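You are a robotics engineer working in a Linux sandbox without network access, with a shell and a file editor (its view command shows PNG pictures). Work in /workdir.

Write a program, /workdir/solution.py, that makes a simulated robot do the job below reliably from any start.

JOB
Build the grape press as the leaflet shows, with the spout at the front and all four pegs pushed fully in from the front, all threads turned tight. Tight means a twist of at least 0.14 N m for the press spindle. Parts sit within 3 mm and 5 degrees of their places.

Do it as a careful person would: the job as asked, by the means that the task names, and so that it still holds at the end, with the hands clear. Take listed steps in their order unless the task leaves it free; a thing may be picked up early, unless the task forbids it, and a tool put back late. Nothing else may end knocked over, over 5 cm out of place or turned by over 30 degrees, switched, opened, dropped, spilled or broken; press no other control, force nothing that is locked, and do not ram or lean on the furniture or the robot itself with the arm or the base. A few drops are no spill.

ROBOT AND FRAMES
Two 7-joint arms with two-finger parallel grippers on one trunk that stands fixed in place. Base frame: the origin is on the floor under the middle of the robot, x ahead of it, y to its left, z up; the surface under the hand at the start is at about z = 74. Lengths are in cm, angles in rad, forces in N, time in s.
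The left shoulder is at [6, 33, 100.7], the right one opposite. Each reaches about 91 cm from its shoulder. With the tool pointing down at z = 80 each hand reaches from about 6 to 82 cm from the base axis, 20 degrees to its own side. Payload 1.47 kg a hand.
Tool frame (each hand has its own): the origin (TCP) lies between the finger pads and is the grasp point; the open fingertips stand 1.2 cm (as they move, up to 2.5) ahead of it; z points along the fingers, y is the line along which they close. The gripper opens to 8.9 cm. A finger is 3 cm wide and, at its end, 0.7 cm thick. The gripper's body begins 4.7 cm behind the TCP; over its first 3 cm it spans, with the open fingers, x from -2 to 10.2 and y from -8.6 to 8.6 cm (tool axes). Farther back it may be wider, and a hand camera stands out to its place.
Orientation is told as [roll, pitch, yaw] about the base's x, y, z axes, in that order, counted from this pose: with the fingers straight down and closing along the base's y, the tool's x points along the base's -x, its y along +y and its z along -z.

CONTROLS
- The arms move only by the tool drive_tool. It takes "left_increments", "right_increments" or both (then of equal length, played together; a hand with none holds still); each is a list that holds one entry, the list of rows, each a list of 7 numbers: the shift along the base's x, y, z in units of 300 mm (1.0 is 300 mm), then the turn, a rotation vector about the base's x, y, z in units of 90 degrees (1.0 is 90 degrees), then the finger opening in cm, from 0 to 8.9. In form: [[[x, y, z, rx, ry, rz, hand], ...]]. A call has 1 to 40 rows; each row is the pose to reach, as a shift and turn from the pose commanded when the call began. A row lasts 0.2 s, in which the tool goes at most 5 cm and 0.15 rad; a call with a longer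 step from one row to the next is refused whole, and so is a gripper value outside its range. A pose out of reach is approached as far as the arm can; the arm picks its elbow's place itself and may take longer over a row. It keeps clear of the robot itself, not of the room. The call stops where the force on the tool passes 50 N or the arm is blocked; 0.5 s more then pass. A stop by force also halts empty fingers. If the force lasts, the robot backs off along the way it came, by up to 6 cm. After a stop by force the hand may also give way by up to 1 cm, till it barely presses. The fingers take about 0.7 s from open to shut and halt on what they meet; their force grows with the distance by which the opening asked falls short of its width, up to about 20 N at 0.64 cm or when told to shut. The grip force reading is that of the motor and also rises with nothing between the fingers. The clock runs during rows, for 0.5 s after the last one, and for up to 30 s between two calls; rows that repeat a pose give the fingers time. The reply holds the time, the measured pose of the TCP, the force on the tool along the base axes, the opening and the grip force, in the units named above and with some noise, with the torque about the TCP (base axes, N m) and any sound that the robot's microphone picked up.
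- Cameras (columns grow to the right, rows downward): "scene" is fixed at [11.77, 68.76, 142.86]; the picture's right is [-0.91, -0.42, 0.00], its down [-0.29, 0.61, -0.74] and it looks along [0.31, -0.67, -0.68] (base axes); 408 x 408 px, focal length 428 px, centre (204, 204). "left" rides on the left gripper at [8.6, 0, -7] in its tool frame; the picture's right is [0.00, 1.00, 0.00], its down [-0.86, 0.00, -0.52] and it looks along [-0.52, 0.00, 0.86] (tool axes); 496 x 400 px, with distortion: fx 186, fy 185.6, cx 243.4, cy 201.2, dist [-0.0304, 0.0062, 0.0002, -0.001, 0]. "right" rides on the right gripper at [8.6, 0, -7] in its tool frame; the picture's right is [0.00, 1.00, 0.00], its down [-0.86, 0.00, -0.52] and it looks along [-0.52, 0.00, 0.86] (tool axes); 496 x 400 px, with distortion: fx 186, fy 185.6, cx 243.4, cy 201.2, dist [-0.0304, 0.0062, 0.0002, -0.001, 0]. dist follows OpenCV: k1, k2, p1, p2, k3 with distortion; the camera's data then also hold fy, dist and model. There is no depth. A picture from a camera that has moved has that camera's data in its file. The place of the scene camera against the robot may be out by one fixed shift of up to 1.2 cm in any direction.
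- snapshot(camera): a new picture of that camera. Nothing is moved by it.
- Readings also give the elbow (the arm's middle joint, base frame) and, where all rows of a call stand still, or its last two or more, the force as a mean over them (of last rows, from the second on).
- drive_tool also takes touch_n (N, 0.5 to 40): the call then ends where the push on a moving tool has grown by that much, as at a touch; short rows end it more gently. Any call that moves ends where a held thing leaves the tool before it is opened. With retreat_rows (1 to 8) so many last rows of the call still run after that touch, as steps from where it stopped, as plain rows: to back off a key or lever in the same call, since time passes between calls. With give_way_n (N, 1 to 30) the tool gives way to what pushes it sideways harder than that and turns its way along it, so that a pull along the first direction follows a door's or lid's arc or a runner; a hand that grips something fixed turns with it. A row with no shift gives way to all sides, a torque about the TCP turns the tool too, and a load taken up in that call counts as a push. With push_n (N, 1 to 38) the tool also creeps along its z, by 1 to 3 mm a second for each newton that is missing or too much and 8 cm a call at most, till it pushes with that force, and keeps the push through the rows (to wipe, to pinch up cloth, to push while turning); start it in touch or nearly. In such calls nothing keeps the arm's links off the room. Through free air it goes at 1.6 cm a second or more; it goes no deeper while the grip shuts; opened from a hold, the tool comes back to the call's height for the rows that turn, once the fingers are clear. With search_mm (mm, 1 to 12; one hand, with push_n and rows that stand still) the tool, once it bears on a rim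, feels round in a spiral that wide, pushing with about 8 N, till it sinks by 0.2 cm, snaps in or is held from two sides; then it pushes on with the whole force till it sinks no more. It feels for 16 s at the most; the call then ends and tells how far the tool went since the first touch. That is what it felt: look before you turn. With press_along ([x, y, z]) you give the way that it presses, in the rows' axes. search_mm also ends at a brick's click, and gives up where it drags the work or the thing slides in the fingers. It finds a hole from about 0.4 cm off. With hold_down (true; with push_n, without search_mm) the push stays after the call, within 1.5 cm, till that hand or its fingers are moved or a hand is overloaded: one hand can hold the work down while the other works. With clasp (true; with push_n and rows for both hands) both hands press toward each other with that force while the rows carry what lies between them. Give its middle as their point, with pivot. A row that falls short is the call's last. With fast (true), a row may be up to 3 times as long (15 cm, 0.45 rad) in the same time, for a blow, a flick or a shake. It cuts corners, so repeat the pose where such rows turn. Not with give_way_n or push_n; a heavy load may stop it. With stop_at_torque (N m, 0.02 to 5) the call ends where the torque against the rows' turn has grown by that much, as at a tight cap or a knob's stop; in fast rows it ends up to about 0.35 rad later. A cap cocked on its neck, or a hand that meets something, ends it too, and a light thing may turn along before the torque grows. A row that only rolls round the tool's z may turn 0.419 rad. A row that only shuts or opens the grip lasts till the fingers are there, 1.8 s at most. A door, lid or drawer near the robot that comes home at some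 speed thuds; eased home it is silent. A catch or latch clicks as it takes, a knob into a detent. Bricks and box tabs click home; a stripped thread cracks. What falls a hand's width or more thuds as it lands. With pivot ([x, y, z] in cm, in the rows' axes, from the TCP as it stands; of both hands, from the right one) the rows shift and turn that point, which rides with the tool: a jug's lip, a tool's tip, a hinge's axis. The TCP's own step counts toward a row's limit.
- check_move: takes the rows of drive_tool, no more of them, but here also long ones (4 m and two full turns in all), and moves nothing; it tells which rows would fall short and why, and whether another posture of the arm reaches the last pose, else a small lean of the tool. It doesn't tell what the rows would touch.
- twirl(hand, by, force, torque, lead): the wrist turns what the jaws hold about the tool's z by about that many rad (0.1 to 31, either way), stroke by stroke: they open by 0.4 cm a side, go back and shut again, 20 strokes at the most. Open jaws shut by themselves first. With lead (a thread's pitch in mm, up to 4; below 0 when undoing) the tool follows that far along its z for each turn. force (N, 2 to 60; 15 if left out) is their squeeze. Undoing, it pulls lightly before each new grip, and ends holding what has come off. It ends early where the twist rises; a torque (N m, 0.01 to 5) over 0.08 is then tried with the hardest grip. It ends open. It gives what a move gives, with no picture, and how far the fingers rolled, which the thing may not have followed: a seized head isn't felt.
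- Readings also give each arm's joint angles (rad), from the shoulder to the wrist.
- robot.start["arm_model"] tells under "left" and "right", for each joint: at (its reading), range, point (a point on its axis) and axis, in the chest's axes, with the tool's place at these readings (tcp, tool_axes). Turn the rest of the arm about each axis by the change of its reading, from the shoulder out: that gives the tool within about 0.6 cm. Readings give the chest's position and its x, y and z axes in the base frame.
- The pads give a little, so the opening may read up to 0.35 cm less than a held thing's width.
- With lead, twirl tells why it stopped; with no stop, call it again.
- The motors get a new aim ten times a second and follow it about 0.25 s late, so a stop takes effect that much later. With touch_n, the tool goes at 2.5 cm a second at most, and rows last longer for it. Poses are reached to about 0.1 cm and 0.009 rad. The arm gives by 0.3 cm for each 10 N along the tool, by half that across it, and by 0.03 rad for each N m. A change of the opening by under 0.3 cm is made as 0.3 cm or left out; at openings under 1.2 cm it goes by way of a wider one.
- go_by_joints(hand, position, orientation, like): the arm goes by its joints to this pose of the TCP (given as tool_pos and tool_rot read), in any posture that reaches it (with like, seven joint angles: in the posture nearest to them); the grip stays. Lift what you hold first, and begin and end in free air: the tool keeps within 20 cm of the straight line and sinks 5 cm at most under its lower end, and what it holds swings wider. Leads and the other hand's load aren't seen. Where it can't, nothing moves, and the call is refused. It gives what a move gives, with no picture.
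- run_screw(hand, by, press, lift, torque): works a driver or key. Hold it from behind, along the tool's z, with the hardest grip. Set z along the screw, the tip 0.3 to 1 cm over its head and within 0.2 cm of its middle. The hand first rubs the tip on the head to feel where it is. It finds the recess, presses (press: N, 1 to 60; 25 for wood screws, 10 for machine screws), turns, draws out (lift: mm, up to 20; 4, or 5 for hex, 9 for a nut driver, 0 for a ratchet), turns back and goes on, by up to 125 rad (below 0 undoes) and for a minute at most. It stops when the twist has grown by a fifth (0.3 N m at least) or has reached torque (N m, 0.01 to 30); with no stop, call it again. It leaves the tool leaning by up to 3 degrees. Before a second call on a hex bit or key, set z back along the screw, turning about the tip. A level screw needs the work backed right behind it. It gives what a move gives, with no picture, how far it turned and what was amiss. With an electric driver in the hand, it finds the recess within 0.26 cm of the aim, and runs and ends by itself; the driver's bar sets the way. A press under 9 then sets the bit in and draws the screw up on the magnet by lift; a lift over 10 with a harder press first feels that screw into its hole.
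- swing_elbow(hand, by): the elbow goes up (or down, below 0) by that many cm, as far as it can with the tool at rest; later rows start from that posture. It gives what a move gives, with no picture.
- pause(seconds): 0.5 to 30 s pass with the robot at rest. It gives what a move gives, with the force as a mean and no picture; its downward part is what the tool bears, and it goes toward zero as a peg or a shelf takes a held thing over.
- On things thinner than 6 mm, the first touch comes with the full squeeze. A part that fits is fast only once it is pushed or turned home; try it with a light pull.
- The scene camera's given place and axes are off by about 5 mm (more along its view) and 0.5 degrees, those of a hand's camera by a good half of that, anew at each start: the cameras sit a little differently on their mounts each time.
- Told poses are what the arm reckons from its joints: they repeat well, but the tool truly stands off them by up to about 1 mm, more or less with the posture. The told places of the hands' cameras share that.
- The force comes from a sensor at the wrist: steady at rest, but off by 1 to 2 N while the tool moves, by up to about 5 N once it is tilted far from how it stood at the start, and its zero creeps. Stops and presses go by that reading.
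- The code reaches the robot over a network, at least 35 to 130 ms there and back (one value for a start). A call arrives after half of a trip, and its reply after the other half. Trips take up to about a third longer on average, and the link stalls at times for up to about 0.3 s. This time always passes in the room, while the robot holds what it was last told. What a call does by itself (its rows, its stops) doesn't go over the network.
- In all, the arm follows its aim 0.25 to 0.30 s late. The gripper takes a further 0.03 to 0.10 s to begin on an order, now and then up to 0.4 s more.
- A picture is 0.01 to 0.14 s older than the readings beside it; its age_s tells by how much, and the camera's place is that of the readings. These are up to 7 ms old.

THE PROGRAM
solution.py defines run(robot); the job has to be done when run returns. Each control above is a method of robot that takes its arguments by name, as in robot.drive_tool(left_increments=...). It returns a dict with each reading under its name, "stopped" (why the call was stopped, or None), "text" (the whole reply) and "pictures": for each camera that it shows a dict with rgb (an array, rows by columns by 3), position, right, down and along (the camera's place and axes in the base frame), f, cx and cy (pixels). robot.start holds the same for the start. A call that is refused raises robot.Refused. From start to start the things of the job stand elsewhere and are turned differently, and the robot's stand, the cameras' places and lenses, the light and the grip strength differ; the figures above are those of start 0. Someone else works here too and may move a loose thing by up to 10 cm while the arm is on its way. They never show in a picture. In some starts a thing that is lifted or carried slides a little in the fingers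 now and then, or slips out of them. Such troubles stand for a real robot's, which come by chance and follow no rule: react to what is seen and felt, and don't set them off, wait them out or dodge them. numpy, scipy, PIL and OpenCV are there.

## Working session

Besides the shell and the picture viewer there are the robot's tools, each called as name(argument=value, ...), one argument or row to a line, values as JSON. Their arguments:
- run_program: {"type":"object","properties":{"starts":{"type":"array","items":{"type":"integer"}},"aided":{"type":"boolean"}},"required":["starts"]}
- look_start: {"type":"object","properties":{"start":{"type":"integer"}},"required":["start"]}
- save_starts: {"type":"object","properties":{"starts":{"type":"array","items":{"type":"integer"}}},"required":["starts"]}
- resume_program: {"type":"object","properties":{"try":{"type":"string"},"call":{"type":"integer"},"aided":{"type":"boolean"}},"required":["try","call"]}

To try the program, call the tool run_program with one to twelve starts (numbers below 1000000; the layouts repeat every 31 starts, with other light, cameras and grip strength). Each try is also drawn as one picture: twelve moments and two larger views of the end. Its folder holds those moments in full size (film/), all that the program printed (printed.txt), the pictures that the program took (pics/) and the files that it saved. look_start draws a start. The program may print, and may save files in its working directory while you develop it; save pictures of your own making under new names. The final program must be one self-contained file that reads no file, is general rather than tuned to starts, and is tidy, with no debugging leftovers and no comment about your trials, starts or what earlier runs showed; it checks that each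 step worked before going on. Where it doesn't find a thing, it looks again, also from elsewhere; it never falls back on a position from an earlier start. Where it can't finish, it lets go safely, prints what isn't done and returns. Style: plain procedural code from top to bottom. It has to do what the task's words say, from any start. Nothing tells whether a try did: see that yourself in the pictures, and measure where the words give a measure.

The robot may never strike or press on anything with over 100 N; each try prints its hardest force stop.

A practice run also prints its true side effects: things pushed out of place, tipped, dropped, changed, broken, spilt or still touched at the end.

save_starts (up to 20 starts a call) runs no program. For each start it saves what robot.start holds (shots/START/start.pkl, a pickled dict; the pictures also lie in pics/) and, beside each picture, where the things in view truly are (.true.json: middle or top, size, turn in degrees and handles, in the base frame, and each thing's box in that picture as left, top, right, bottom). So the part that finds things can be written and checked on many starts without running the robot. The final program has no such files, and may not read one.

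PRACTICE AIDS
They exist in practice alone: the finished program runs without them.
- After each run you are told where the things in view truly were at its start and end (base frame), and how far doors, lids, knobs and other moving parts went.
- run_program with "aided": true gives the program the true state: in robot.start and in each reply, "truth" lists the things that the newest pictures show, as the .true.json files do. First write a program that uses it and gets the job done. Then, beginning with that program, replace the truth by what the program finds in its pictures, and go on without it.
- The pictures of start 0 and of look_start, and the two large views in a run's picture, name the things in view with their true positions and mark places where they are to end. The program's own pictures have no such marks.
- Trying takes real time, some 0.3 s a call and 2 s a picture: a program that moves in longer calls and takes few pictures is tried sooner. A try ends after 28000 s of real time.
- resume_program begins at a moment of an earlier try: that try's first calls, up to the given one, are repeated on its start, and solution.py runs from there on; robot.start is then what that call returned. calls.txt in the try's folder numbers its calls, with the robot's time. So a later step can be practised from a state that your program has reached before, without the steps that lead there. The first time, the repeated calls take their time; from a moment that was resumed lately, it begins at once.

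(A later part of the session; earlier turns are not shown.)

```bash
cd /workdir/dev; cat s0_parts.py; cat ../tmp/n1.py; cat offl.py
```

```text
"""Builds the grape press: finds the parts with the hand cameras, then plans, fits and checks them one by one.

Lengths are in cm. A pose is a 4 x 4 matrix in the robot's base frame.
"""
from itertools import product
from types import SimpleNamespace

import cv2
import numpy as np
from scipy import ndimage
from scipy.spatial import cKDTree
from scipy.spatial.transform import Rotation

TABLE = 74.0
CORNER, FAR_CORNER = np.array([14.0, -80.0, TABLE]), np.array([96.0, 80.0, TABLE + 36])
CELL = 0.5
HANDS = ("left", "right")
SIDE = {"left": 1, "right": -1}
OTHER = {"left": "right", "right": "left"}
X, Y, Z = np.eye(3)
SAME = np.eye(4)
inv = np.linalg.inv
norm = np.linalg.norm
state = SimpleNamespace()


# ---------------------------------------------------------------- poses

def shift(vector):
    pose = np.eye(4)
    pose[:3, 3] = vector
    return pose


def turn(axis, degrees):
    pose = np.eye(4)
    pose[:3, :3] = Rotation.from_rotvec(np.radians(degrees) * axis).as_matrix()
    return pose


def apply(pose, points):
    return points @ pose[..., :3, :3].swapaxes(-1, -2) + pose[..., None, :3, 3]


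def turn_between(start, end):
    return Rotation.from_matrix(end[..., :3, :3] @ start[..., :3, :3].swapaxes(-1, -2)).as_rotvec()


def pointing_down(place, yaw, tilt=0):
    """A tool pose. With yaw 180 the camera is on the far side, and tilt swings the fingers toward that side."""
    return shift(place) @ turn(Z, yaw) @ turn(Y, tilt + 180)


# ---------------------------------------------------------------- the shapes of the parts

def box(centre, size, colour=None, edged=True):
    """A block; without a colour it is an opening or a marking, of which only the edges count."""
    return SimpleNamespace(axis=None, slant=None, centre=np.array(centre, float), half=np.array(size) / 2, colour=colour,
                           edged=edged)


def seam(start, end):
    """A single straight edge."""
    piece = box(np.add(start, end) / 2, np.abs(np.subtract(end, start)))
    piece.slant = np.sign(np.subtract(end, start))
    return piece


def rod(axis, centre, diameter, length, colour=None, bore=0.0, edged=True):
    piece = box(centre, np.where(np.arange(3) == axis, length, diameter), colour, edged)
    piece.axis, piece.bore = axis, bore / 2
    return piece


BOTH = (-1, 1)
POST_Y = 10.5
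PEG_SLOTS = (-6.9, -2.3, 2.3, 6.9)
PARTS = ("pan", "basket", "plate", "block", "post", "peg", "beam", "spindle")
STACKED = PARTS[:3]  # these have play in their seats
STEPS = ("pan", "basket", "plate", "block", "post", "post", "peg", "peg", "beam", "peg", "peg", "spindle")
SHAPES = {
    "base": [box((0, 0, 4.2), (4.8, 27.4, 3.6), "oak")]
    + [box((s * 4.7, 0, 4.2), (4.6, 14.0, 3.6), "oak") for s in BOTH]
    + [box((0, s * 5.16, 1.2), (19.3, 3.1, 2.4), "walnut") for s in BOTH]
    + [box((0, s * POST_Y, 4.2), (1.7, 2.7, 3.6)) for s in BOTH]
    + [rod(0, (0, s * POST_Y, 4.2), 1.0, 4.8) for s in BOTH]
    + [rod(2, (s * 5.18, t * 5.18, 6.5), 1.5, 1.0, "walnut") for s in BOTH for t in BOTH],
    "pan": [rod(2, (0, 0, 1.0), 12.65, 2.0, "red", 12.2, False), rod(2, (0, 0, 2.0), 13.1, 0, "red", 12.4),
            rod(2, (0, 0, 0.15), 12.2, 0.3, "red", 0, False), rod(2, (0, 0, 0), 12.65, 0),
            box((-7.7, 0, 0.15), (2.9, 2.7, 0.3), "red", False), seam((-9.15, -1.35, 0.15), (-9.15, 1.35, 0.15))]
    + [box((x, s * 1.2, height / 2), (1.4, 0.3, height), "red", False)
       for s in BOTH for x, height in ((-7.05, 1.4), (-8.45, 0.85))]
    + [seam((-6.5, s * 1.35, high), (-9.15, s * 1.35, low)) for s in BOTH for high, low in ((2.0, 0.9), (0, 0))],
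    "basket": [rod(2, (0, 0, 3.75), 10.2, 7.5, "maple", 8.8), rod(2, (0, 0, 7.45), 8.8, 0), rod(2, (0, 0, 4.65), 8.8, 0),
               rod(2, (0, 0, 2.3), 8.8, 4.6, "dark", 0, False)],
    "plate": [rod(2, (0, 0, 0.6), 8.5, 1.2, "maple"), rod(2, (0, 0, 2.3), 3.2, 2.2, "maple"),
              rod(2, (0, 0, 3.8), 0.7, 0.8, "steel")],
    "block": [rod(2, (0, 0, 1.17), 4.3, 2.34, "walnut")],
    "post": [box((0, 0, 0), (3.2, 3.6, 12.4), "oak")]
    + [box((0, 0, s * 7.925), (1.5, 2.55, 3.45), "oak") for s in BOTH]
    + [rod(0, (0, 0, s * 8.0), 1.0, 1.5) for s in BOTH],
    "peg": [rod(2, (0, 0, -1.05), 1.7, 1.9, "walnut"), rod(2, (0, 0, 2.6), 0.95, 5.4, "walnut")],
    "beam": [box((0, 0, 1.8), (4.8, 27.4, 3.6), "oak"), rod(2, (0, 0, 3.8), 4.0, 0), rod(2, (0, 0, 3.8), 2.2, 0)]
    + [box((0, s * POST_Y, 1.8), (1.7, 2.7, 3.6)) for s in BOTH]
    + [rod(0, (0, s * POST_Y, 1.8), 1.0, 4.8) for s in BOTH],
    "spindle": [rod(2, (0, 0, 8.5), 3.2, 2.4, "maple"), rod(1, (0, 0, 8.35), 1.2, 8.6, "maple"),
                rod(2, (0, 0, 4.65), 2.0, 5.3, "maple"), rod(2, (0, 0, 1.0), 1.35, 2.0, "maple")]
    + [rod(1, (0, s * 4.95, 8.35), 1.6, 1.5, "maple", 0, False) for s in BOTH],
    "post holder": [box((0, 0, 1.9), (8.0, 23.0, 3.8), "maple")],
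    "peg holder": [box((0, 0, 0.95), (5.2, 19.0, 1.9), "maple", False), box((0, 0, 1.3), (5.2, 19.0, 2.6))]
    + [box((0, y, 2.2), (5.2, length, 0.8), "maple", False)
       for y, length in ((-8.6, 1.8), (-4.6, 3), (0, 3), (4.6, 3), (8.6, 1.8))],
    "leaflet": [box((0.1, 0, 14.85), (0.2, 42.0, 29.7), "paper")],
    "dish": [rod(2, (0, 0, 2.2), 15.5, 4.4, "clay")],
    "jug": [rod(2, (0, 0, 2.5), 13.0, 5.0, "green"), rod(2, (0, 0, 10.5), 21.0, 11.0, "green")],
    "unseen": [box((65, 0, 9.5), (90, 220, 19), "dark"), box((93, 0, 12.5), (34, 220, 25), "dark")],
}


# the ways in which each thing can lie on the table, and the turns that leave it looking the same
LYING = turn(Y, 90)
RESTS = {kind: [SAME] for kind in SHAPES}
RESTS["post"] = [shift(1.6 * Z) @ LYING, shift(1.8 * Z) @ turn(X, 90), shift(9.7 * Z)]
RESTS["spindle"] = [SAME, shift(0.68 * Z) @ turn(Y, 83.5)]
RESTS["peg"] = [shift(0.85 * Z) @ turn(Y, 94.5)]
RESTS["leaflet"] = [turn(Y, 26.8)]
ROUND = ("basket", "plate", "block", "peg")
ALIKE = {kind: [SAME] for kind in SHAPES}
ALIKE.update({kind: [SAME, turn(Z, 180)] for kind in ("base", "beam", "spindle", "post holder", "peg holder")})
ALIKE["post"] = [SAME, turn(X, 180), turn(Y, 180), turn(Z, 180)]
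LIMITS = {kind: [piece.centre + s * piece.half for piece in shape for s in BOTH] for kind, shape in SHAPES.items()}
HALF = {kind: np.ptp(limits, axis=0) / 2 for kind, limits in LIMITS.items()}
CENTRE = {kind: np.min(limits, axis=0) + HALF[kind] for kind, limits in LIMITS.items()}
SIZE = {kind: norm(half) for kind, half in HALF.items()}


def new_thing(kind, pose):
    return SimpleNamespace(kind=kind, pose=pose, shape=SHAPES[kind], fitted=False, belief=None, merit=0)


def distance_to(shape, points):
    """Signed distance from points, given in the shape's frame, to its solid pieces."""
    nearest = np.full(points.shape[:-1], 99.0)
    for piece in shape:
        if piece.colour is None:
            continue
        local = points - piece.centre
        if piece.axis is None:
            over = [np.abs(local[..., i]) - piece.half[i] for i in range(3)]
        else:
            radius = np.hypot(local[..., piece.axis - 1], local[..., piece.axis - 2])
            radial = radius - piece.half[piece.axis - 1]
            over = [np.maximum(radial, piece.bore - radius) if piece.bore else radial,
                    np.abs(local[..., piece.axis]) - piece.half[piece.axis]]
        outside = np.sqrt(sum(np.maximum(o, 0) ** 2 for o in over))
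        nearest = np.minimum(nearest, outside + np.minimum(np.max(over, axis=0), 0))
    return nearest


def middle(thing):
    return thing.pose[:3, :3] @ CENTRE[thing.kind] + thing.pose[:3, 3]


def grown(shape, by):
    return [SimpleNamespace(**{**vars(p), "half": (p.half + by).clip(0.1), "bore": 0}) for p in shape if p.colour]


def skin(shape, step):
    """Points spread over the surface of a shape."""
    found = []
    for piece in shape:
        if piece.colour is None:
            continue
        grid = np.array(list(product(*[np.linspace(-1, 1, int(2 * h / step) + 2) for h in piece.half])))
        grid = grid[np.abs(grid).max(axis=1) > 0.999]
        if piece.axis is not None:
            across = np.arange(3) != piece.axis
            ring = grid[:, across]
            grid[:, across] *= (np.abs(ring).max(axis=1) / norm(ring, axis=1).clip(1e-9))[:, None]
        found.append(piece.centre + piece.half * grid)
    found = np.concatenate(found)
    return found[np.abs(distance_to(shape, found)) < 0.01]


def room(points, pads, things):
    """How much more than their pads the points (... x n x 3) stand off the table and the things."""
    flat, pads = points.reshape(-1, 3), np.broadcast_to(pads, points.shape[:-1]).ravel()
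    spare = flat[:, 2] - TABLE - pads
    lows, highs = flat.T.copy() - (pads + 2), flat.T.copy() + (pads + 2)
    for thing in things:
        centre, half = middle(thing)[:, None], np.abs(thing.pose[:3, :3]) @ HALF[thing.kind][:, None]
        close = np.flatnonzero(((highs > centre - half) & (lows < centre + half)).all(axis=0))
        if len(close):
            local = (flat[close] - thing.pose[:3, 3]) @ thing.pose[:3, :3]
            spare[close] = np.minimum(spare[close], distance_to(thing.shape, local) - pads[close])
    return spare.reshape(points.shape[:-1]).min(axis=-1).clip(None, 2)

exec(open('/workdir/dev/offl.py').read())
import cProfile,pstats
for a in sys.argv[1:]:
    r,n,kind=a.split(':');d,V,_=load_dump(r,int(n));print(a,[(t.kind,middle(t).round(0)) for t in loose(kind)],middle(fitted('base')[0]))
    for th in loose(kind): diagnose(th,places(kind))
    pr=cProfile.Profile();pr.enable();t=time.time();p=plan_step(loose(kind),places(kind));pr.disable();print('plan_step',bool(p),time.time()-t)
    if time.time()-t>20: pstats.Stats(pr).sort_stats('cumtime').print_stats(14)
import pickle,sys,time
for f in('s0_parts','s1_arm','s2_see','s3_find','s4_plan','s5_do'): exec(compile(open(f'/workdir/dev/{f}.py').read(),f,'exec'))
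def cams(n):
    st=pickle.load(open(f'/workdir/shots/{n%31}/start.pkl','rb'));state.reply=st;state.cameras={h:camera_on(h,st['pictures'][h]) for h in HANDS}
def load(n,skip=()):
    cams(n)
    sh=pickle.load(open(f'/workdir/data/s{n}.pkl','rb'))
    state.mounts={h:np.zeros(6) for h in HANDS};state.things=[];state.lost=[];state.clutter=[];views=[];truth={}
    for k,(h,p,r,t) in enumerate(sh):
        for x in t or []: truth[(x['name'],tuple(x['centre']))]=x
        if k%10 in skip: continue
        state.reply=r;v=read_view(h,p);v.rgb=p['rgb'][:len(v.free)];views.append(v)
    state.tints={h:table_tint([v for v in views if v.hand==h]) for h in HANDS}
    return views,list(truth.values())
NAMES={'must pan':'pan','grape basket':'basket','pressing plate':'plate','thrust block':'block','press beam':'beam','press post':'post','walnut peg':'peg','press spindle':'spindle','peg holder':'peg holder','post holder':'post holder','press leaflet':'leaflet'}
PAINT=dict(table=(128,128,128),maple=(120,255,255),oak=(0,140,255),walnut=(20,50,110),red=(0,0,255),paper=(255,255,255),steel=(255,200,120),floor=(180,130,200),clay=(255,0,255),green=(0,200,0),dark=(90,0,0))
def paint(v):
    return (sum(colours(v)[n].astype(np.float32)[:,None]*np.float32(c) for n,c in PAINT.items()).reshape(*v.free.shape,3)*(0.4+0.6*v.free[...,None])).astype(np.uint8)
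def overlay(v,things,s=2):
    im=cv2.resize(v.rgb[:,:,::-1],None,fx=s,fy=s,interpolation=cv2.INTER_CUBIC).copy()
    im[cv2.resize((~v.free).astype(np.uint8),None,fx=s,fy=s,interpolation=0)>0]//=np.uint8([1,2,2])
    for t in things:
        p,n=visible_edges(v,t)
        for q in project(v,apply(t.pose,p))[0]: cv2.circle(im,(int(((q[0]+.5)*s-.5)*16),int(((q[1]+.5)*s-.5)*16)),14,(255,255,0),-1,cv2.LINE_AA,4)
    return im
def mont(ims,cols,out='/workdir/tmp/a.png'):
    ims=list(ims)
    while len(ims)%cols: ims.append(np.zeros_like(ims[0]))
    cv2.imwrite(out,np.vstack([np.hstack(ims[i:i+cols]) for i in range(0,len(ims),cols)]))
def truth_of(kind,tr): return [t for t in tr if NAMES.get(t['name'])==kind]
def err(thing,tr):
    ts=truth_of(thing.kind,tr)
    if not ts: return np.zeros(3)*np.nan,None
    t=min(ts,key=lambda t:norm(middle(thing)-t['centre']))
    return middle(thing)-t['centre'],t
def yaw_of(p): return np.degrees(np.arctan2(p[1,0],p[0,0]))
np.set_printoptions(precision=2,suppress=True,linewidth=160)
LAYOUTS=(0,1,4,6,7,9,12,16,18,21,25,30)
def load_fit(n):
    V,tr=load(n);ths,state.mounts,state.table=pickle.load(open(f'/workdir/data/fit{n}.pkl','rb'))
    state.things=[new_thing(k,p) for k,p in ths];return V,tr
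def crop(v,th,size=300,half=None,things=None):
    c,l=project(v,middle(th)[None]);r=(half or SIZE[th.kind]*1.05)*v.focal[0]/l[0,2];s=size/2/r
    M=np.float32([[s,0,size/2-s*c[0,0]],[0,s,size/2-s*c[0,1]]])
    im=cv2.warpAffine(v.rgb[:,:,::-1],M,(size,size),flags=cv2.INTER_CUBIC)
    m=cv2.warpAffine((~v.free).astype(np.uint8),M,(size,size),flags=0);im[m>0]//=np.uint8([1,2,2])
    for t in [th] if things is None else things:
        p,n=visible_edges(v,t)
        if not len(p): continue
        q=project(v,apply(t.pose,p))[0];o,st=find_edges(v,q,n,3)
        for a,g in zip(q@M[:,:2].T+M[:,2],st*np.exp(-(o/1.2)**2)): cv2.circle(im,(int(a[0]*16),int(a[1]*16)),18,(255,255,0) if g>.5 else (255,0,255),-1,cv2.LINE_AA,4)
    return im
def load_stock(n):
    V,tr=load(n);ths,state.mounts,state.table,state.clutter=pickle.load(open(f'/workdir/data/stock{n}.pkl','rb'))
    state.things=[new_thing(k,p) for k,p,a in ths]
    for t,(k,p,a) in zip(state.things,ths): t.belief=ANYHOW if a else ON_TABLE;t.merit=.6
    return V,tr
def fake_robot():
    st=pickle.load(open('/workdir/shots/0/start.pkl','rb'));state.robot=SimpleNamespace(start=st);state.reply=st
    state.arms={h:read_arm(h) for h in HANDS};state.idle={h:np.full((1,3),999.) for h in HANDS};state.load={h:None for h in HANDS};state.shunned=[];state.lost=[]
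    state.parked={h:postures(h,pointing_down((24,SIDE[h]*80,112),180+SIDE[h]*69)[None,None],[])[0][0,0] for h in HANDS}
    state.rest=state.pq=state.parked;state.idle=state.parked={h:skeleton(h,state.parked[h][None])[1][0] for h in HANDS}
def load_world(n):
    ths,state.mounts,state.table,state.clutter=pickle.load(open(f'/workdir/data/stock{n}.pkl','rb'))
    state.things=[new_thing(k,p) for k,p,a in ths];b=state.things[0];b.fitted=True;b.pose=b.pose@turn(Z,180*(b.pose[0,0]<0));fake_robot()
def tdesc(p): return 'tilt%3.0f dir%4.0f cam%s'%(np.degrees(np.arccos(np.clip(-p[2,2],-1,1))),np.degrees(np.arctan2(p[1,2],p[0,2])),p[:3,0].round(1))
ORDER=("pan","basket","plate","block","post","post","peg","peg","beam","peg","peg","spindle")
def advance(k):
    for kind in ORDER[:k]:
        th=[x for x in state.things if x.kind==kind and not x.fitted][0];th.pose=places(kind)[0].pose@(shift(2.2*Z) if kind=='peg' else SAME);th.fitted=True
def limiter(pose,width,things):
    pts,pads=hand_points(width+GAP);P=apply(pose,pts)
    c=[((P[:,2]-TABLE-pads).min(),'table'),(room(P+0,pads,[]),'clutter/table')]+[((distance_to(t.shape,apply(inv(t.pose),P))-pads).min(),t.kind) for t in things]
    return min(c,key=lambda x:x[0])
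def why(options,things,hands=HANDS,top=4):
    options=[o for o in options if o.chain[1][2,2]<.1]
    L=[min([limiter(p,o.grip.width,things) for p in o.chain[:]],key=lambda x:x[0]) for o in options]
    ok=[o for o,l in zip(options,L) if l[0]>0]
    print('    options',len(options),'clear',len(ok),'best',[(round(float(l[0]),2),l[1],tdesc(o.chain[1])) for l,o in sorted(zip(L,options),key=lambda x:-x[0][0])[:top]])
    if ok: print('    ik',{h:int(np.isfinite(postures(h,np.array([o.chain for o in ok]),things)[1]).sum()) for h in hands})
def diagnose(thing,goals,things=None):
    global workable
    things=obstacles(thing) if things is None else things;w=workable
    def spy(o,h,t):
        why(o[::max(1,len(o)//1500)],t,h);r=w(o,h,t);print('    workable',len(r));return r
    workable=spy
    print('  plan',bool(plan_transfer(thing,goals,things)));workable=w
import glob
def load_dump(run,n):
    f=glob.glob(f'/workdir/runs/{run}/d{n:03d}_*.pkl')[0];d=pickle.load(open(f,'rb'));cams(int(run.split('start')[1]));fake_robot();state.cameras=d.get('cameras',state.cameras)
    state.things=[]
    for k,p,ft,b in d['things']:
        t=new_thing(k,p);t.fitted=ft;t.belief=b;t.merit=.6;state.things.append(t)
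    state.clutter=[new_thing(k,p) for k,p in d['clutter']];state.mounts=d['mounts'];state.tints=d['tints'];state.table=d['table']
    V=[]
    for h,p,r,t in d.get('views',[]):
        state.reply=r;v=read_view(h,p);v.rgb=p['rgb'][:len(v.free)];v.truth=t;V.append(v)
        if 'cameras' not in d and d['tag']!='stock': v.place=np.array(p['position']);v.axes=Rotation.from_matrix([p['right'],p['down'],p['along']]).as_matrix()
    state.reply=d['reply'];state.opening={h:state.reply[h+'_grip_width'] for h in HANDS}
    th=None
    if 'end' in d: th=min(state.things,key=lambda t:np.abs(t.pose-d['end']).sum())
    return d,V,th
```

```bash
cd /workdir; ls runs/040_start140 | head -100 | tr '\n' ' '; timeout 500 python3 tmp/n1.py 040_start140:60:peg 040_start140:45:peg 2>&1 | cut -c1-420 | head -70
```

```text
calls.txt d001_stock.pkl d002_fit_pan.pkl d003_grip_pan.pkl d004_lift_pan.pkl d005_hover_pan.pkl d006_fit_pan.pkl d007_fit_basket.pkl d008_grip_basket.pkl d009_lift_basket.pkl d010_stock.pkl d011_fit_basket.pkl d012_grip_basket.pkl d013_lift_basket.pkl d014_hover_basket.pkl d015_fit_basket.pkl d016_fit_plate.pkl d017_grip_plate.pkl d018_lift_plate.pkl d019_hover_plate.pkl d020_fit_plate.pkl d021_fit_block.pkl d022_grip_block.pkl d023_lift_block.pkl d024_hover_block.pkl d025_fit_block.pkl d026_fit_block.pkl d027_fit_post.pkl d028_grip_post.pkl d029_lift_post.pkl d030_hover_post.pkl d031_fit_post.pkl d032_fit_post.pkl d033_grip_post.pkl d034_lift_post.pkl d035_hover_post.pkl d036_fit_post.pkl d037_fit_peg.pkl d038_grip_peg.pkl d039_lift_peg.pkl d040_hover_peg.pkl d041_fit_peg.pkl d042_grip_peg.pkl d043_lift_peg.pkl d044_hover_peg.pkl d045_stock.pkl d046_fit_peg.pkl d047_grip_peg.pkl d048_lift_peg.pkl d049_hover_peg.pkl d050_fit_beam.pkl d051_grip_beam.pkl d052_lift_beam.pkl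 d053_hover_beam.pkl d054_fit_beam.pkl d055_fit_peg.pkl d056_grip_peg.pkl d057_lift_peg.pkl d058_hover_peg.pkl d059_fit_beam.pkl d060_noplan.pkl d061_stock.pkl d062_noplan.pkl d063_stock.pkl d064_noplan.pkl d065_stock.pkl d066_noplan.pkl d067_stock.pkl d068_noplan.pkl d069_stock.pkl d070_noplan.pkl d071_stock.pkl d072_noplan.pkl d073_stock.pkl film film.png log.txt pics printed.txt solution.py 040_start140:60:peg [('peg', array([ 38., -16.,  75.]))] [44.94 -6.91 77.5 ]
    options 240 clear 0 best [(-0.28, 'base', 'tilt 26 dir   4 cam[-0.9 -0.1 -0.4]'), (-0.28, 'base', 'tilt 26 dir   4 cam[0.9 0.1 0.4]'), (-0.32, 'base', 'tilt 26 dir   4 cam[-0.9 -0.1 -0.4]'), (-0.32, 'base', 'tilt 26 dir   4 cam[0.9 0.1 0.4]')]
    workable 0
    options 720 clear 0 best [(-0.23, 'table', 'tilt 18 dir  58 cam[-1.  -0.  -0.2]'), (-0.34, 'base', 'tilt 41 dir   4 cam[0.8 0.1 0.6]'), (-0.35, 'base', 'tilt 26 dir   4 cam[-0.9 -0.1 -0.4]'), (-0.35, 'base', 'tilt 26 dir   4 cam[0.9 0.1 0.4]')]
    workable 0
    options 0 clear 0 best []
    workable 0
  plan False
plan_step False 0.7546064853668213
040_start140:45:peg [('peg', array([44., 19., 77.])), ('peg', array([45., 24., 77.])), ('peg', array([ 38., -16.,  75.]))] [44.94 -6.91 77.5 ]
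    options 240 clear 109 best [(0.85, 'spindle', 'tilt 47 dir  -7 cam[ 0.7 -0.1  0.7]'), (0.68, 'peg holder', 'tilt 47 dir  -7 cam[ 0.7 -0.1  0.7]'), (0.65, 'spindle', 'tilt 47 dir  -7 cam[ 0.7 -0.1  0.7]'), (0.61, 'peg holder', 'tilt 32 dir  -7 cam[-0.8  0.1 -0.5]')]
    ik {'left': 99, 'right': 75}
    workable 174
    options 312 clear 84 best [(1.32, 'base', 'tilt 47 dir  69 cam[-1.   0.2 -0.2]'), (1.32, 'base', 'tilt 47 dir  69 cam[ 1.  -0.2  0.2]'), (1.3, 'base', 'tilt 47 dir  69 cam[-1.   0.2 -0.2]'), (1.3, 'base', 'tilt 47 dir  69 cam[ 1.  -0.2  0.2]')]
    ik {'right': 49, 'left': 17}
    workable 80
  plan True
    options 240 clear 108 best [(0.89, 'spindle', 'tilt 47 dir  -7 cam[ 0.7 -0.1  0.7]'), (0.68, 'peg holder', 'tilt 47 dir  -7 cam[ 0.7 -0.1  0.7]'), (0.66, 'peg holder', 'tilt 47 dir  -7 cam[ 0.7 -0.1  0.7]'), (0.61, 'peg holder', 'tilt 32 dir  -7 cam[-0.8  0.1 -0.5]')]
    ik {'left': 94, 'right': 60}
    workable 154
    options 312 clear 84 best [(1.32, 'base', 'tilt 47 dir  69 cam[-1.   0.2 -0.2]'), (1.32, 'base', 'tilt 47 dir  69 cam[ 1.  -0.2  0.2]'), (1.3, 'base', 'tilt 47 dir  69 cam[-1.   0.2 -0.2]'), (1.3, 'base', 'tilt 47 dir  69 cam[ 1.  -0.2  0.2]')]
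    ik {'right': 49, 'left': 17}
    workable 80
  plan True
    options 240 clear 0 best [(-0.28, 'base', 'tilt 16 dir 110 cam[-1.  -0.1  0.1]'), (-0.28, 'base', 'tilt 26 dir   4 cam[-0.9 -0.1 -0.4]'), (-0.28, 'base', 'tilt 26 dir   4 cam[0.9 0.1 0.4]'), (-0.3, 'base', 'tilt 16 dir 110 cam[-1.  -0.1  0.1]')]
    workable 0
    options 720 clear 0 best [(-0.23, 'table', 'tilt 18 dir  58 cam[-1.  -0.  -0.2]'), (-0.34, 'base', 'tilt 41 dir   4 cam[0.8 0.1 0.6]'), (-0.35, 'base', 'tilt 26 dir   4 cam[-0.9 -0.1 -0.4]'), (-0.35, 'base', 'tilt 26 dir   4 cam[0.9 0.1 0.4]')]
    workable 0
    options 0 clear 0 best []
    workable 0
  plan False
plan_step True 4.582211971282959
```

```bash
cd /workdir/dev; cat s1_arm.py
```

```text
# ---------------------------------------------------------------- the arms and hands as models

HAND_BODY = [box((0.5, 0, -6.4), (5.4, 10.6, 3.4), "white"), box((0, 0, -11.8), (7.4, 10.6, 7.4), "white"),
             box((-4.4, 0, -10.1), (2.8, 5.0, 3.8), "black"), box((9.3, 0, -8.0), (3.4, 2.8, 3.2), "black"),
             box((5.8, 0, -10.6), (3.8, 1.6, 3.4), "black")]
CAMERA = np.array([8.6, 0, -7])
BODY_SKIN = np.vstack([skin(HAND_BODY[:1], 1.8), skin(HAND_BODY[1:], 3.0)])
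POLE = np.array([-14.0, 0.0])
PARKED = {hand: pointing_down((24, side * 80, 112), 180 + side * 69) for hand, side in SIDE.items()}
CLEARANCE = 1.5  # kept on the way from one place to another
UNSEEN = new_thing("unseen", shift(TABLE * Z))  # where things may stand that aren't known


def fingertip(opening):
    """How far the fingertips stand ahead of the tool's origin."""
    return 2.5 - 1.3 * (opening / 8.9) ** 2.2


def finger_shape(opening):
    tip, half = fingertip(opening), opening / 2
    pieces = (((half + 0.35, tip - 0.5), (3.0, 0.7, 1.0)), ((half + 0.6, tip - 2.6), (3.0, 1.2, 3.2)),
              ((half + 1.7, tip - 5.0), (2.4, 2.2, 1.8)), ((half + 3.2, tip - 6.4), (2.4, 2.6, 1.8)))
    return [box((0, s * y, z), size, "black") for s in BOTH for (y, z), size in pieces]


def hand_points(opening):
    """Points on the hand, in the tool's frame, and the clearance that each should keep."""
    fingers = skin(finger_shape(opening), 1.1)
    pads = np.where(fingers[:, 2] > fingertip(opening) - 4.3, 0.2, 0.4)
    return np.vstack([fingers, BODY_SKIN]), np.concatenate([pads, np.full(len(BODY_SKIN), 1.0)])


def read_arm(hand):
    """The arm's joints and its tool in the base frame, from the model that the robot tells."""
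    model = {key: np.array(value, float) for key, value in state.robot.start["arm_model"][hand].items()}
    chest = np.eye(4)
    chest[:3, :3], chest[:3, 3] = np.transpose(state.reply["chest axes"]), state.reply["chest position"]
    axes, points = model["axis"] / norm(model["axis"], axis=1)[:, None] @ chest[:3, :3].T, apply(chest, model["point"])
    twists = np.zeros((7, 4, 4))
    twists[:, :3, :3] = np.cross(np.eye(3), axes[:, None])
    twists[:, :3, 3] = np.cross(points, axes)
    home = shift(model["tcp"])
    home[:3, :3] = Rotation.from_matrix(model["tool_axes"].T).as_matrix()
    return SimpleNamespace(at=model["at"], low=model["range"][:, 0], high=model["range"][:, 1], axes=axes,
                           points=points, twists=twists, home=chest @ home)


def forward(hand, joints):
    """Tool poses, joint axes and joint places for rows of joint angles."""
    arm = state.arms[hand]
    chain = np.broadcast_to(SAME, (len(joints), 4, 4))
    axes, pivots = [], []
    for i, motion in enumerate(arm.twists):
        axes.append(chain[:, :3, :3] @ arm.axes[i])
        pivots.append(chain[:, :3, :3] @ arm.points[i] + chain[:, :3, 3])
        angle = (joints[:, i] - arm.at[i])[:, None, None]
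        chain = chain @ (SAME + np.sin(angle) * motion + (1 - np.cos(angle)) * (motion @ motion))
    return chain @ arm.home, np.stack(axes, 1), np.stack(pivots, 1)


def inverse(hand, poses, joints, rounds=30):
    """Joint angles near the given ones that reach the poses with the elbow up, and whether they do."""
    arm = state.arms[hand]
    joints = joints.copy()
    for step in range(rounds):
        tools, axes, pivots = forward(hand, joints)
        error = np.hstack([(poses[:, :3, 3] - tools[:, :3, 3]) / 30, turn_between(tools, poses)])
        effect = np.concatenate([np.cross(axes, tools[:, None, :3, 3] - pivots) / 30, axes], axis=2)
        drift = np.zeros_like(joints)
        drift[:, 2] = -0.3 * joints[:, 2] * (step < rounds - 5)
        wanted = error - np.einsum("nji,nj->ni", effect, drift)
        change = drift + (effect @ np.linalg.solve(effect.swapaxes(1, 2) @ effect + 0.002 * np.eye(6),
                                                   wanted[..., None]))[..., 0]
        joints += change / np.maximum(1, 2 * np.abs(change).max(axis=1, keepdims=True))
        joints[:, 0::2] = (joints[:, 0::2] + np.pi) % (2 * np.pi) - np.pi
        joints[:, 1::2] = joints[:, 1::2].clip(arm.low[1::2], arm.high[1::2])
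    return joints, norm(error, axis=1) < 0.003


def skeleton(hand, joints):
    """The tool poses and points along the arm: 8 on column and upper arm, 6 on the forearm, 6 on the hand."""
    tools, _, pivots = forward(hand, joints)
    lines = ((pivots[:, 0] - 27 * Z, pivots[:, 0], 4), (pivots[:, 0], pivots[:, 2], 4), (pivots[:, 3], pivots[:, 4], 6))
    points = [a + (b - a) * k / n for a, b, n in lines for k in range(1, n + 1)]
    on_hand = np.array([[0, 0, -25], [0, 0, -19], [0, 0, -13], [0, 0, -7], [0, 0, -1], [6, 0, -9]])
    return tools, np.concatenate([np.stack(points, 1), apply(tools, on_hand)], axis=1)


def arm_room(hand, joints, things):
    """The tool poses, the arm's room to spare toward the robot itself, and that toward the table and the things."""
    tools, points = skeleton(hand, joints)
    apart = norm(points[:, 4:, None] - state.idle[OTHER[hand]], axis=-1).min(axis=(1, 2)) - 18.5
    own = norm(points[:, 13:, None] - points[:, None, :8], axis=-1).min(axis=(1, 2)) - 15.5
    pole = norm(points[..., :2] - POLE, axis=-1).min(axis=1) - 17
    return tools, np.min([apart, own, pole], axis=0), room(points[:, 8:16], np.array([8.0] * 6 + [6.5, 5.5]), things)


def strain(hand, joints, things):
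    """How awkward the postures are; infinite for those that are not to be used."""
    arm = state.arms[hand]
    play = np.minimum(joints - arm.low, arm.high - joints)
    play[:, 3] = np.minimum(play[:, 3], joints[:, 3] - 0.42)
    spare = np.minimum(*arm_room(hand, joints, things)[1:])
    cost = 6 * ((0.6 - play).clip(0) ** 2).sum(axis=1) + 0.5 * np.abs(joints[:, 2]) + 0.1 * np.abs(joints[:, 4])
    return np.where((play.min(axis=1) > 0.12) & (spare > 0), cost + 0.45 * (2 - spare), np.inf)


def postures(hand, chains, things):
    """For each chain of tool poses (n x k x 4 x 4), the best joint angles along it and their strain."""
    arm = state.arms[hand]
    out = chains[:, 0, :3, 3] - 25 * chains[:, 0, :3, 2] - arm.points[0]
    wrists = np.array([(roll, bend, spin) for roll, bend in ((0, 1.2), (0, -0.7), (1.6, 0.9), (-1.6, 0.9))
                       for spin in (-1.6, 1.6)])
    joints = np.zeros((len(chains), len(wrists), 7))
    joints[..., 0] = (np.arctan2(out[:, 1], out[:, 0]) * arm.axes[0, 2])[:, None]
    joints[..., 3], joints[..., 4:] = 1.8, wrists
    joints = joints.reshape(-1, 7)
    chains = np.repeat(chains, len(wrists), axis=0)
    found, cost = np.zeros(chains.shape[:2] + (7,)), np.zeros(len(chains))
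    for k in range(chains.shape[1]):
        alive = np.isfinite(cost)
        if not alive.any():
            break
        solved, reached = inverse(hand, chains[alive, k], joints[alive], 12 if k else 30)
        if k:
            reached &= np.abs(solved - joints[alive]).max(axis=1) < 1.0
        cost[alive] = np.maximum(cost[alive], np.where(reached, strain(hand, solved, things), np.inf))
        joints[alive] = found[alive, k] = solved
    best = cost.reshape(-1, len(wrists)).argmin(axis=1) + np.arange(0, len(cost), len(wrists))
    return found[best], cost[best]


# ---------------------------------------------------------------- moving

def measured_joints(hand):
    return np.array(state.reply[hand + "_joint angles"])


def arms_now():
    return {hand: skeleton(hand, measured_joints(hand)[None])[1][0] for hand in HANDS}


def tool(hand):
    pose = shift(state.reply[hand + "_tool_pos"])
    pose[:3, :3] = Rotation.from_euler("xyz", state.reply[hand + "_tool_rot"]).as_matrix()
    return pose @ turn(Y, 180)


def rows_along(hand, poses, step):
    """Rows that lead from the tool's pose through the poses in straight lines."""
    rows, start = [], tool(hand)
    for a, b in zip([start] + poses[:-1], poses):
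        way, spin = b[:3, 3] - a[:3, 3], turn_between(a, b)
        count = int(max(1, np.ceil(norm(way) / step), np.ceil(norm(spin) / 0.12)))
        for k in np.arange(1, count + 1) / count:
            rotation = Rotation.from_rotvec(k * spin) * Rotation.from_rotvec(turn_between(start, a))
            rows.append([*((a[:3, 3] + k * way - start[:3, 3]) / 30), *(rotation.as_rotvec() / (np.pi / 2)),
                         state.opening[hand]])
    return rows


def drive(hand, rows, **options):
    """Plays the rows; gives the reason why that was cut short, if it was."""
    try:
        state.reply = state.robot.drive_tool(**{hand + "_increments": [rows]}, **options)
    except state.robot.Refused:
        return "refused"
    return state.reply["stopped"]


def move(hand, pose, step=3.0, **options):
    """Moves the tool in a straight line; tells whether it got there."""
    for _ in range(4):
        rows = rows_along(hand, [pose], step)
        if drive(hand, rows[:40], **options):
            return False
        if len(rows) <= 40:
            break
    return norm(tool(hand)[:3, 3] - pose[:3, 3]) < 0.4


def set_fingers(hand, opening):
    state.opening[hand] = float(np.clip(opening, 0, 8.9))
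    drive(hand, [[0, 0, 0, 0, 0, 0, state.opening[hand]]] * 2)


def obstacles(*left_out):
    return [t for t in state.things + state.clutter if not any(t is other for other in left_out)]


def path_room(hand, start, end, points, pads, things):
    """The least room to spare for the arm and these points of the hand on the way between two postures."""
    joints = np.linspace(start, end, int(np.abs(end - start).max() / 0.04) + 2)
    tools, inner, outer = arm_room(hand, joints, things)
    if inner.min() < min(0, inner[0]) - 0.3:
        return -99
    return min(outer.min(), room(apply(tools, points), pads, things).min())


def ways_out(hand, joints, *moving):
    """Postures to which the tool can rise or draw back from this one, each with the length of that way."""
    arm, pose = state.arms[hand], forward(hand, joints[None])[0][0]
    least = min(path_room(hand, joints, joints, *moving) - 0.2, 0.2)
    inward = (arm.points[0] - pose[:3, 3]) * (1, 1, 0)
    found = [(0, [joints])]
    for extra, way in enumerate((Z, Z - pose[:3, 2], Z + 0.6 * inward / norm(inward), Z - 0.6 * inward / norm(inward))):
        stops = [joints]
        for length in (4, 9, 15, 22, 30):
            (raised,), (reached,) = inverse(hand, (shift(length * way / norm(way)) @ pose)[None], stops[-1][None], 12)
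            if not reached or np.abs(raised - stops[-1]).max() > 0.8 or (np.abs(raised) > arm.high - 0.08)[0::2].any() \
                    or path_room(hand, stops[-1], raised, *moving) < least:
                break
            stops = stops + [raised]
            found.append((length + 4 * extra, [joints, *stops[2:-1:2], raised]))
    return found


def route(hand, start, goal, opening, load, things):
    """Postures that lead from start to goal: with a load as low as is clear, else well above the table."""
    points, pads = hand_points(opening)
    if load:
        carried = apply(load.pose, skin(load.thing.shape, 1.5))
        points, pads = np.vstack([points, carried]), np.concatenate([pads, np.full(len(carried), 0.3)])
    ends = sorted(product(*(ways_out(hand, joints, points, pads, things) for joints in (start, goal))),
                  key=lambda pair: pair[0][0] + pair[1][0] + 0.5 * abs(pair[0][0] - pair[1][0]))
    spots = forward(hand, np.array([start, goal]))[0][:, :3, 3]
    far = not load and norm(spots[0] - spots[1]) > 20
    for avoided in ([things + [UNSEEN], things] if far else [things]):
        free = {id(stops): path_room(hand, stops[-1], stops[-1], points, pads, avoided) >= CLEARANCE
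                for stops in {id(stops): stops for pair in ends for _, stops in pair}.values()}
        pairs = [(out, back) for (_, out), (_, back) in ends if free[id(out)] and free[id(back)]]
        ways = [(out, [], back) for out, back in pairs[:60]]
        for (lean, fold), (out, back) in product(((-0.1, 1.5), (-0.4, 1.5), (-0.1, 1.1)), pairs[::len(pairs) // 6 + 1]):
            ways.append((out, [np.array([q[0], lean, 0, fold, *q[4:]]) for q in (out[-1], back[-1])], back))
        for out, high, back in ways:
            stops = [out[-1], *high, back[-1]]
            if all(upright(hand, a, b, load) and path_room(hand, a, b, points, pads, avoided) >= CLEARANCE
                   for a, b in zip(stops, stops[1:])):
                return out + high + back[::-1]
    return None


def upright(hand, start, end, load):
    """Whether the basket, if that is the load, stays upright on the way between two postures."""
    if not load or load.thing.kind != "basket":
        return True
    return (forward(hand, np.linspace(start, end, 12))[0] @ load.pose)[:, 2, 2].min() > 0.85


def hop(hand, joints, pose=None, splits=2):
    """Goes by the joints to a posture nearby; where that is refused, in halves, and at last in a straight line."""
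    pose = forward(hand, joints[None])[0][0] if pose is None else pose
    angles = Rotation.from_matrix((pose @ turn(Y, 180))[:3, :3]).as_euler("xyz")
    try:
        state.reply = state.robot.go_by_joints(hand=hand, position=pose[:3, 3].tolist(),
                                               orientation=angles.tolist(), like=joints.tolist())
    except state.robot.Refused:
        if splits == 0:
            return move(hand, pose)
        return hop(hand, (measured_joints(hand) + joints) / 2, None, splits - 1) and hop(hand, joints, pose, splits - 1)
    return not state.reply["stopped"]


def travel(hand, goal, pose=None):
    """Takes the arm by its joints to the goal posture, and the tool to the pose if one is given."""
    load = state.load[hand]
    state.idle = arms_now()
    way = route(hand, measured_joints(hand), goal, state.reply[hand + "_grip_width"], load, obstacles(load and load.thing))
    if way is None:
        return False
    stops = [q for a, b in zip(way, way[1:]) for q in np.linspace(a, b, int(np.ceil(np.abs(b - a).max() / 0.7)) + 1)[1:]]
    return all(hop(hand, q) for q in stops[:-1]) and hop(hand, goal, pose)


def go_to(hand, pose):
    """Takes the empty hand to a pose in free air; tells whether it got there."""
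    points, pads = hand_points(state.opening[hand])
    state.idle = arms_now()
    joints, cost = postures(hand, pose[None, None], obstacles())
    return np.isfinite(cost[0]) and room(apply(pose, points), pads, obstacles()) > 1 and travel(hand, joints[0, 0], pose)


def park(hand):
    """Takes the arm out of the other one's way, to the side of the table."""
    return norm(tool(hand)[:3, 3] - PARKED[hand][:3, 3]) < 3 or go_to(hand, PARKED[hand])


def make_way_for(hand):
    return park(OTHER[hand]) or not state.load[hand] and park(hand) and park(OTHER[hand])
```

```bash
cd /workdir/dev; cat ex5.py; cat exp.sh build.sh; cat debug.py | head -120; tail -5 ../runs/040_start140/calls.txt; grep -n "noplan" ../runs/040_start140/log.txt | head -3
```

```text
np.set_printoptions(precision=2,suppress=True)
import pickle as _pickle
def run(robot):
    d=_pickle.load(open('/workdir/runs/030_start7/d073_fit_spindle.pkl','rb'));state.robot=robot;state.reply=robot.start
    state.arms={h:read_arm(h) for h in HANDS};state.things=[]
    for k,p,ft,b in d['things']:
        t=new_thing(k,p);t.fitted=ft;t.belief=b;t.merit=.6;state.things.append(t)
    state.clutter=[new_thing(k,p) for k,p in d['clutter']];state.mounts={h:np.zeros(6) for h in HANDS};state.table=d['table']
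    state.opening={h:0. for h in HANDS};state.opening['left']=3.65;state.load={h:None for h in HANDS};state.lost=[];state.shunned=[];state.surveys=1;state.stale=False
    state.idle={h:np.full((1,3),999.) for h in HANDS}
    state.rest={h:postures(h,PARKED[h][None,None],[])[0][0,0] for h in HANDS}
    state.parked={h:skeleton(h,state.rest[h][None])[1][0] for h in HANDS}
    pics={h:robot.snapshot(camera=h)['pictures'][h] for h in HANDS}
    state.cameras={h:camera_on(h,pics[h]) for h in HANDS}
    state.tints={h:table_tint([read_view(h,pics[h])]) for h in HANDS};print(state.tints,d['tints'])
    sp=loose('spindle')[0];goal=places('spindle')[0];sp.pose=goal.pose@turn(Z,-20+90*0);sp.belief=ANYHOW
    best=None
    v=snapshot('left')
    for yaw in (-20,70):
        sp.pose=goal.pose@turn(Z,yaw);m=refit(sp,[v],ANYHOW+leeway(.2,1.5),ANYHOW)
        if not best or m>best[0]: best=(m,yaw)
    sp.pose=goal.pose@turn(Z,best[1]);print(best)
    print('seen',check_on('left',sp),sp.merit,sp.pose[:3,3],[sits_at(sp,g) for g in places('spindle')][:1]);sp.fitted=True
    g=globals();f0,s0=find_thread,stroke
    def f(h,z):
        a=tool(h)[2,3];f0(h,z);print('find',z,tool(h)[2,3]-a)
    def s(h,i):
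        r=s0(h,i);print('stroke',r,round(tool(h)[2,3],2),twist(h));return r
    g['find_thread'],g['stroke']=f,s
    print('reseat',reseat_upper_pegs());print('tight',tighten());print('reseat',reseat_upper_pegs())
    for h in HANDS: park(h)
#!/bin/bash
# exp.sh file : modules + experiment
cd /workdir/dev; cat s0_parts.py s1_arm.py s2_see.py s3_find.py s4_plan.py s5_do.py $1 > ../solution.py; python3 -m py_compile ../solution.py
#!/bin/bash
# build.sh [final]
cd /workdir/dev
cat s0_parts.py s1_arm.py s2_see.py s3_find.py s4_plan.py s5_do.py > ../solution.py
[ "$1" = final ] || cat debug.py >> ../solution.py
python3 -m py_compile ../solution.py && wc -l ../solution.py


# ---- DEBUG
import time as _time, pickle as _pickle, functools as _ft
np.set_printoptions(precision=2, suppress=True, linewidth=170)
_N={'must pan':'pan','grape basket':'basket','pressing plate':'plate','thrust block':'block','press beam':'beam','press post':'post','walnut peg':'peg','press spindle':'spindle'}
_D=SimpleNamespace(truth=None,n=0,calls=0,log=open('log.txt','w'),last=None,t0=_time.time())
def _log(*a):
    print('%4.0f c%d'%(state.reply['t'],_D.calls),*a,file=_D.log,flush=True)
def _err(th):
    ts=[t for t in _D.truth or [] if _N.get(t['name'])==th.kind]
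    if not ts: return ''
    t=min(ts,key=lambda t:norm(middle(th)-t['centre']));return 'err%s t%s'%(middle(th)-t['centre'],t.get('tilt'))
class _R:
    def __init__(s,r): s.r=r;s.start=r.start;s.Refused=r.Refused
    def __getattr__(s,n):
        def f(**k):
            _D.calls+=1
            if _D.calls>1500 or _time.time()-_D.t0>4500: raise RuntimeError('budget')
            try: o=getattr(s.r,n)(**k)
            except s.r.Refused as e: _log('REFUSED',n,str(e)[:200]);raise
            if n=='snapshot': _D.truth=(o.get('truth') or [])+((_D.truth or []) if getattr(_D,'sn',0)==_D.calls-1 else []);_D.sn=_D.calls;_D.last=o['pictures']
            else:
                x=[l for l in o['text'].split('\n') if any(w in l.lower() for w in('sound','short','heard','thud','click','felt','left the','sank','crack'))]
                if o['stopped'] and 'as was asked' not in o['stopped'] or x: _log('   ~',n,{a:b for a,b in k.items() if 'incr' not in a and a not in('position','orientation','like')},str(o['stopped'])[:90],[l[:170] for l in x],'F',[o[h+'_wrist_force'] for h in HANDS if h in str(list(k)[0])+str(k.get('hand'))])
            return o
        return f
def _wrap(name,before=None,after=None):
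    f=globals()[name]
    def g(*a,**k):
        c=before(*a) if before else None;t=_time.time();r=f(*a,**k)
        if after: after(r,c,_time.time()-t,*a)
        return r
    globals()[name]=g
def _td(p): return 'tilt%.0f dir%.0f cam%s'%(np.degrees(np.arccos(np.clip(-p[2,2],-1,1))),np.degrees(np.arctan2(p[1,2],p[0,2])),p[:3,0].round(1))
def _dump(tag,**k):
    _D.n+=1;_pickle.dump(dict(tag=tag,things=[(t.kind,t.pose,t.fitted,t.belief) for t in state.things],clutter=[(t.kind,t.pose) for t in state.clutter],mounts=state.mounts,cameras=state.cameras,tints=state.tints,table=state.table,truth=_D.truth,reply={a:b for a,b in state.reply.items() if a!='pictures'},**k),open('d%03d_%s.pkl'%(_D.n,tag),'wb'))
def _snap(r,c,dt,hand): r.raw=(hand,_D.last[hand],{a:b for a,b in state.reply.items() if a!='pictures'},_D.truth)
_wrap('snapshot',after=_snap)
def _refit(r,c,dt,th,views,a,b):
    _dump('fit_'+th.kind,views=[v.raw for v in views],start=c,end=th.pose,kind=th.kind,beliefs=(a,b))
    cc=CENTRE[th.kind]
    _log('   fit#%d'%_D.n,th.kind,'m%.2f'%r,'moved',(apply(th.pose,cc)-apply(c,cc))[0],np.degrees(turn_between(c,th.pose)).round(1),_err(th))
_wrap('refit',lambda th,*a:th.pose,_refit)
def _stock(r,c,dt,views):
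    _dump('stock',views=[v.raw for v in views]);_log('STOCK#%d'%_D.n,len(views),'%.0fs'%dt,'missing',missing(),' '.join('%s%s%.2f'%(t.kind,middle(t).round(0)[:2],t.merit) for t in state.things if not t.fitted))
_wrap('take_stock',after=_stock)
_wrap('plan_step',after=lambda r,c,dt,parts,g:_log('PLAN',parts[0].kind,'%.0fs'%dt,r and (r.thing.kind,middle(r.thing).round(0),r.take.hand,round(r.cost,1),_td(r.take.chain[1]),_td(r.place.chain[1]),'' if r.place.goal.snug else 'ASIDE')) or (r is None and _dump('noplan')))
_wrap('boxed_in',after=lambda r,c,dt,s:r and _log('BOXED',[t.kind for t in r]))
_wrap('pick_up',after=lambda r,c,dt,th,tk:_log('  pick',th.kind,r,'w',state.reply[tk.hand+'_grip_width']))
_wrap('insert',after=lambda r,c,dt,h,g,p:_log('  insert',r,'off',tool(h)[:3,3]-p[:3,3],'F',state.reply[h+'_wrist_force'],'w',state.reply[h+'_grip_width']))
_wrap('sits_at',after=lambda r,c,dt,th,g:norm(middle(th)-g.pose[:3,3])<6 and _log('  sits',r,np.round(offset(th.kind,th.pose,g.pose),2),round(off_centre(th),2)))
_wrap('move',after=lambda r,c,dt,h,*a:setattr(_D,'mv',[*getattr(_D,'mv',[0])[-1:],(tool(h)[:3,3],state.reply[h+'_wrist_force'])]))
_wrap('held_sideways',after=lambda r,c,dt,h:_log('   side',r,_D.mv[0][0]-_D.mv[1][0],_D.mv[0][1],_D.mv[1][1]))
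_wrap('push_home',after=lambda r,c,dt,p,h:_log('  home',r,_D.push));_D.push=[]
_wrap('push_to',after=lambda r,c,dt,p,*a:_D.push.append((round(float(r),2),state.reply[p.hand+'_wrist_force'][0])))
_wrap('reseat',after=lambda r,c,dt,p:(_log('  reseat',r,_D.push),_D.push.clear()))
_wrap('stroke',after=lambda r,c,dt,h,i:_log('  stroke',r,'idle',i,state.reply[h+'_torque'],'z',tool(h)[2,3].round(2),'J7',measured_joints(h)[6]))
_wrap('ways_to_push',before=lambda *a:_D.push.append('|'))
_wrap('push_home',after=lambda *a:_D.push.clear())
_wrap('forget',after=lambda r,c,dt,th:_log('  FORGET',th.kind,middle(th).round(0)))
_wrap('put_back',before=lambda t:_log('  PUT BACK'))
_wrap('feel_in',after=lambda r,c,dt,h,g,p:_log('   feel %.2f'%r,state.reply[h+'_wrist_force']))
_wrap('hop',after=lambda r,c,dt,h,q,*a:np.abs((measured_joints(h)-q)@np.array([[1,0,1,0,0,0,0],[0,1,0,0,0,0,0],[0,0,0,1,0,0,0],[0,0,0,0,0,1,0],[0,0,0,0,1,0,1]]).T).max()>.25 and _log('  HOP OFF',q,measured_joints(h)))
_wrap('travel',after=lambda r,c,dt,*a:r or _log('  TRAVEL FAILED',a[0],a[1]))
def _inhand(tag,hand):
    ld=state.load[hand]
    if not ld: return
    v=snapshot(hand);th=ld.thing;old=th.pose;th.pose=tool(hand)@ld.pose;ts=[t for t in v.raw[3] or [] if _N.get(t['name'])==th.kind]
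    _dump(tag+'_'+th.kind,views=[v.raw],end=th.pose,kind=th.kind)
    if ts:
        t=min(ts,key=lambda t:norm(middle(th)-t['centre']))
        _log('   INHAND#%d'%_D.n,tag,(t['centre']-middle(th))@tool(hand)[:3,:3],'tilt %s/%.0f'%(t.get('tilt'),np.degrees(np.arccos(th.pose[2,2].clip(-1,1)))))
    th.pose=old
_wrap('insert',before=lambda h,g,p:_inhand('hover',h))
_wrap('deliver',before=lambda h,g:_inhand('lift',h))
def _held(r,c,dt,h):
    if state.load[h] and not hasattr(state.load[h],'seen'): state.load[h].seen=1;_inhand('grip',h)
_wrap('holding',after=_held)
_wrap('centre_stack',before=lambda b:_log('  CENTRE from',b.pose[:2,3]),after=lambda r,c,dt,b:_log('  centred',r,[(t['name'][-5:],t['centre'][:2]) for t in _D.truth or [] if t['name'][-5:] in('plate','block','asket')][:3]))
_wrap('find_thread',before=lambda h,z:tool(h)[2,3],after=lambda r,c,dt,h,z:_log('  FIND THREAD',z,'rose',tool(h)[2,3]-c))
_run=run
def run(robot):
    t=_time.time()
    try: _run(_R(robot))
    finally: _log('END real %.0f'%(_time.time()-t))
1206 1813.4 s go_by_joints
1207 1813.5 s snapshot
1208 1823.0 s go_by_joints
1209 1825.2 s go_by_joints
1210 1826.7 s go_by_joints
```

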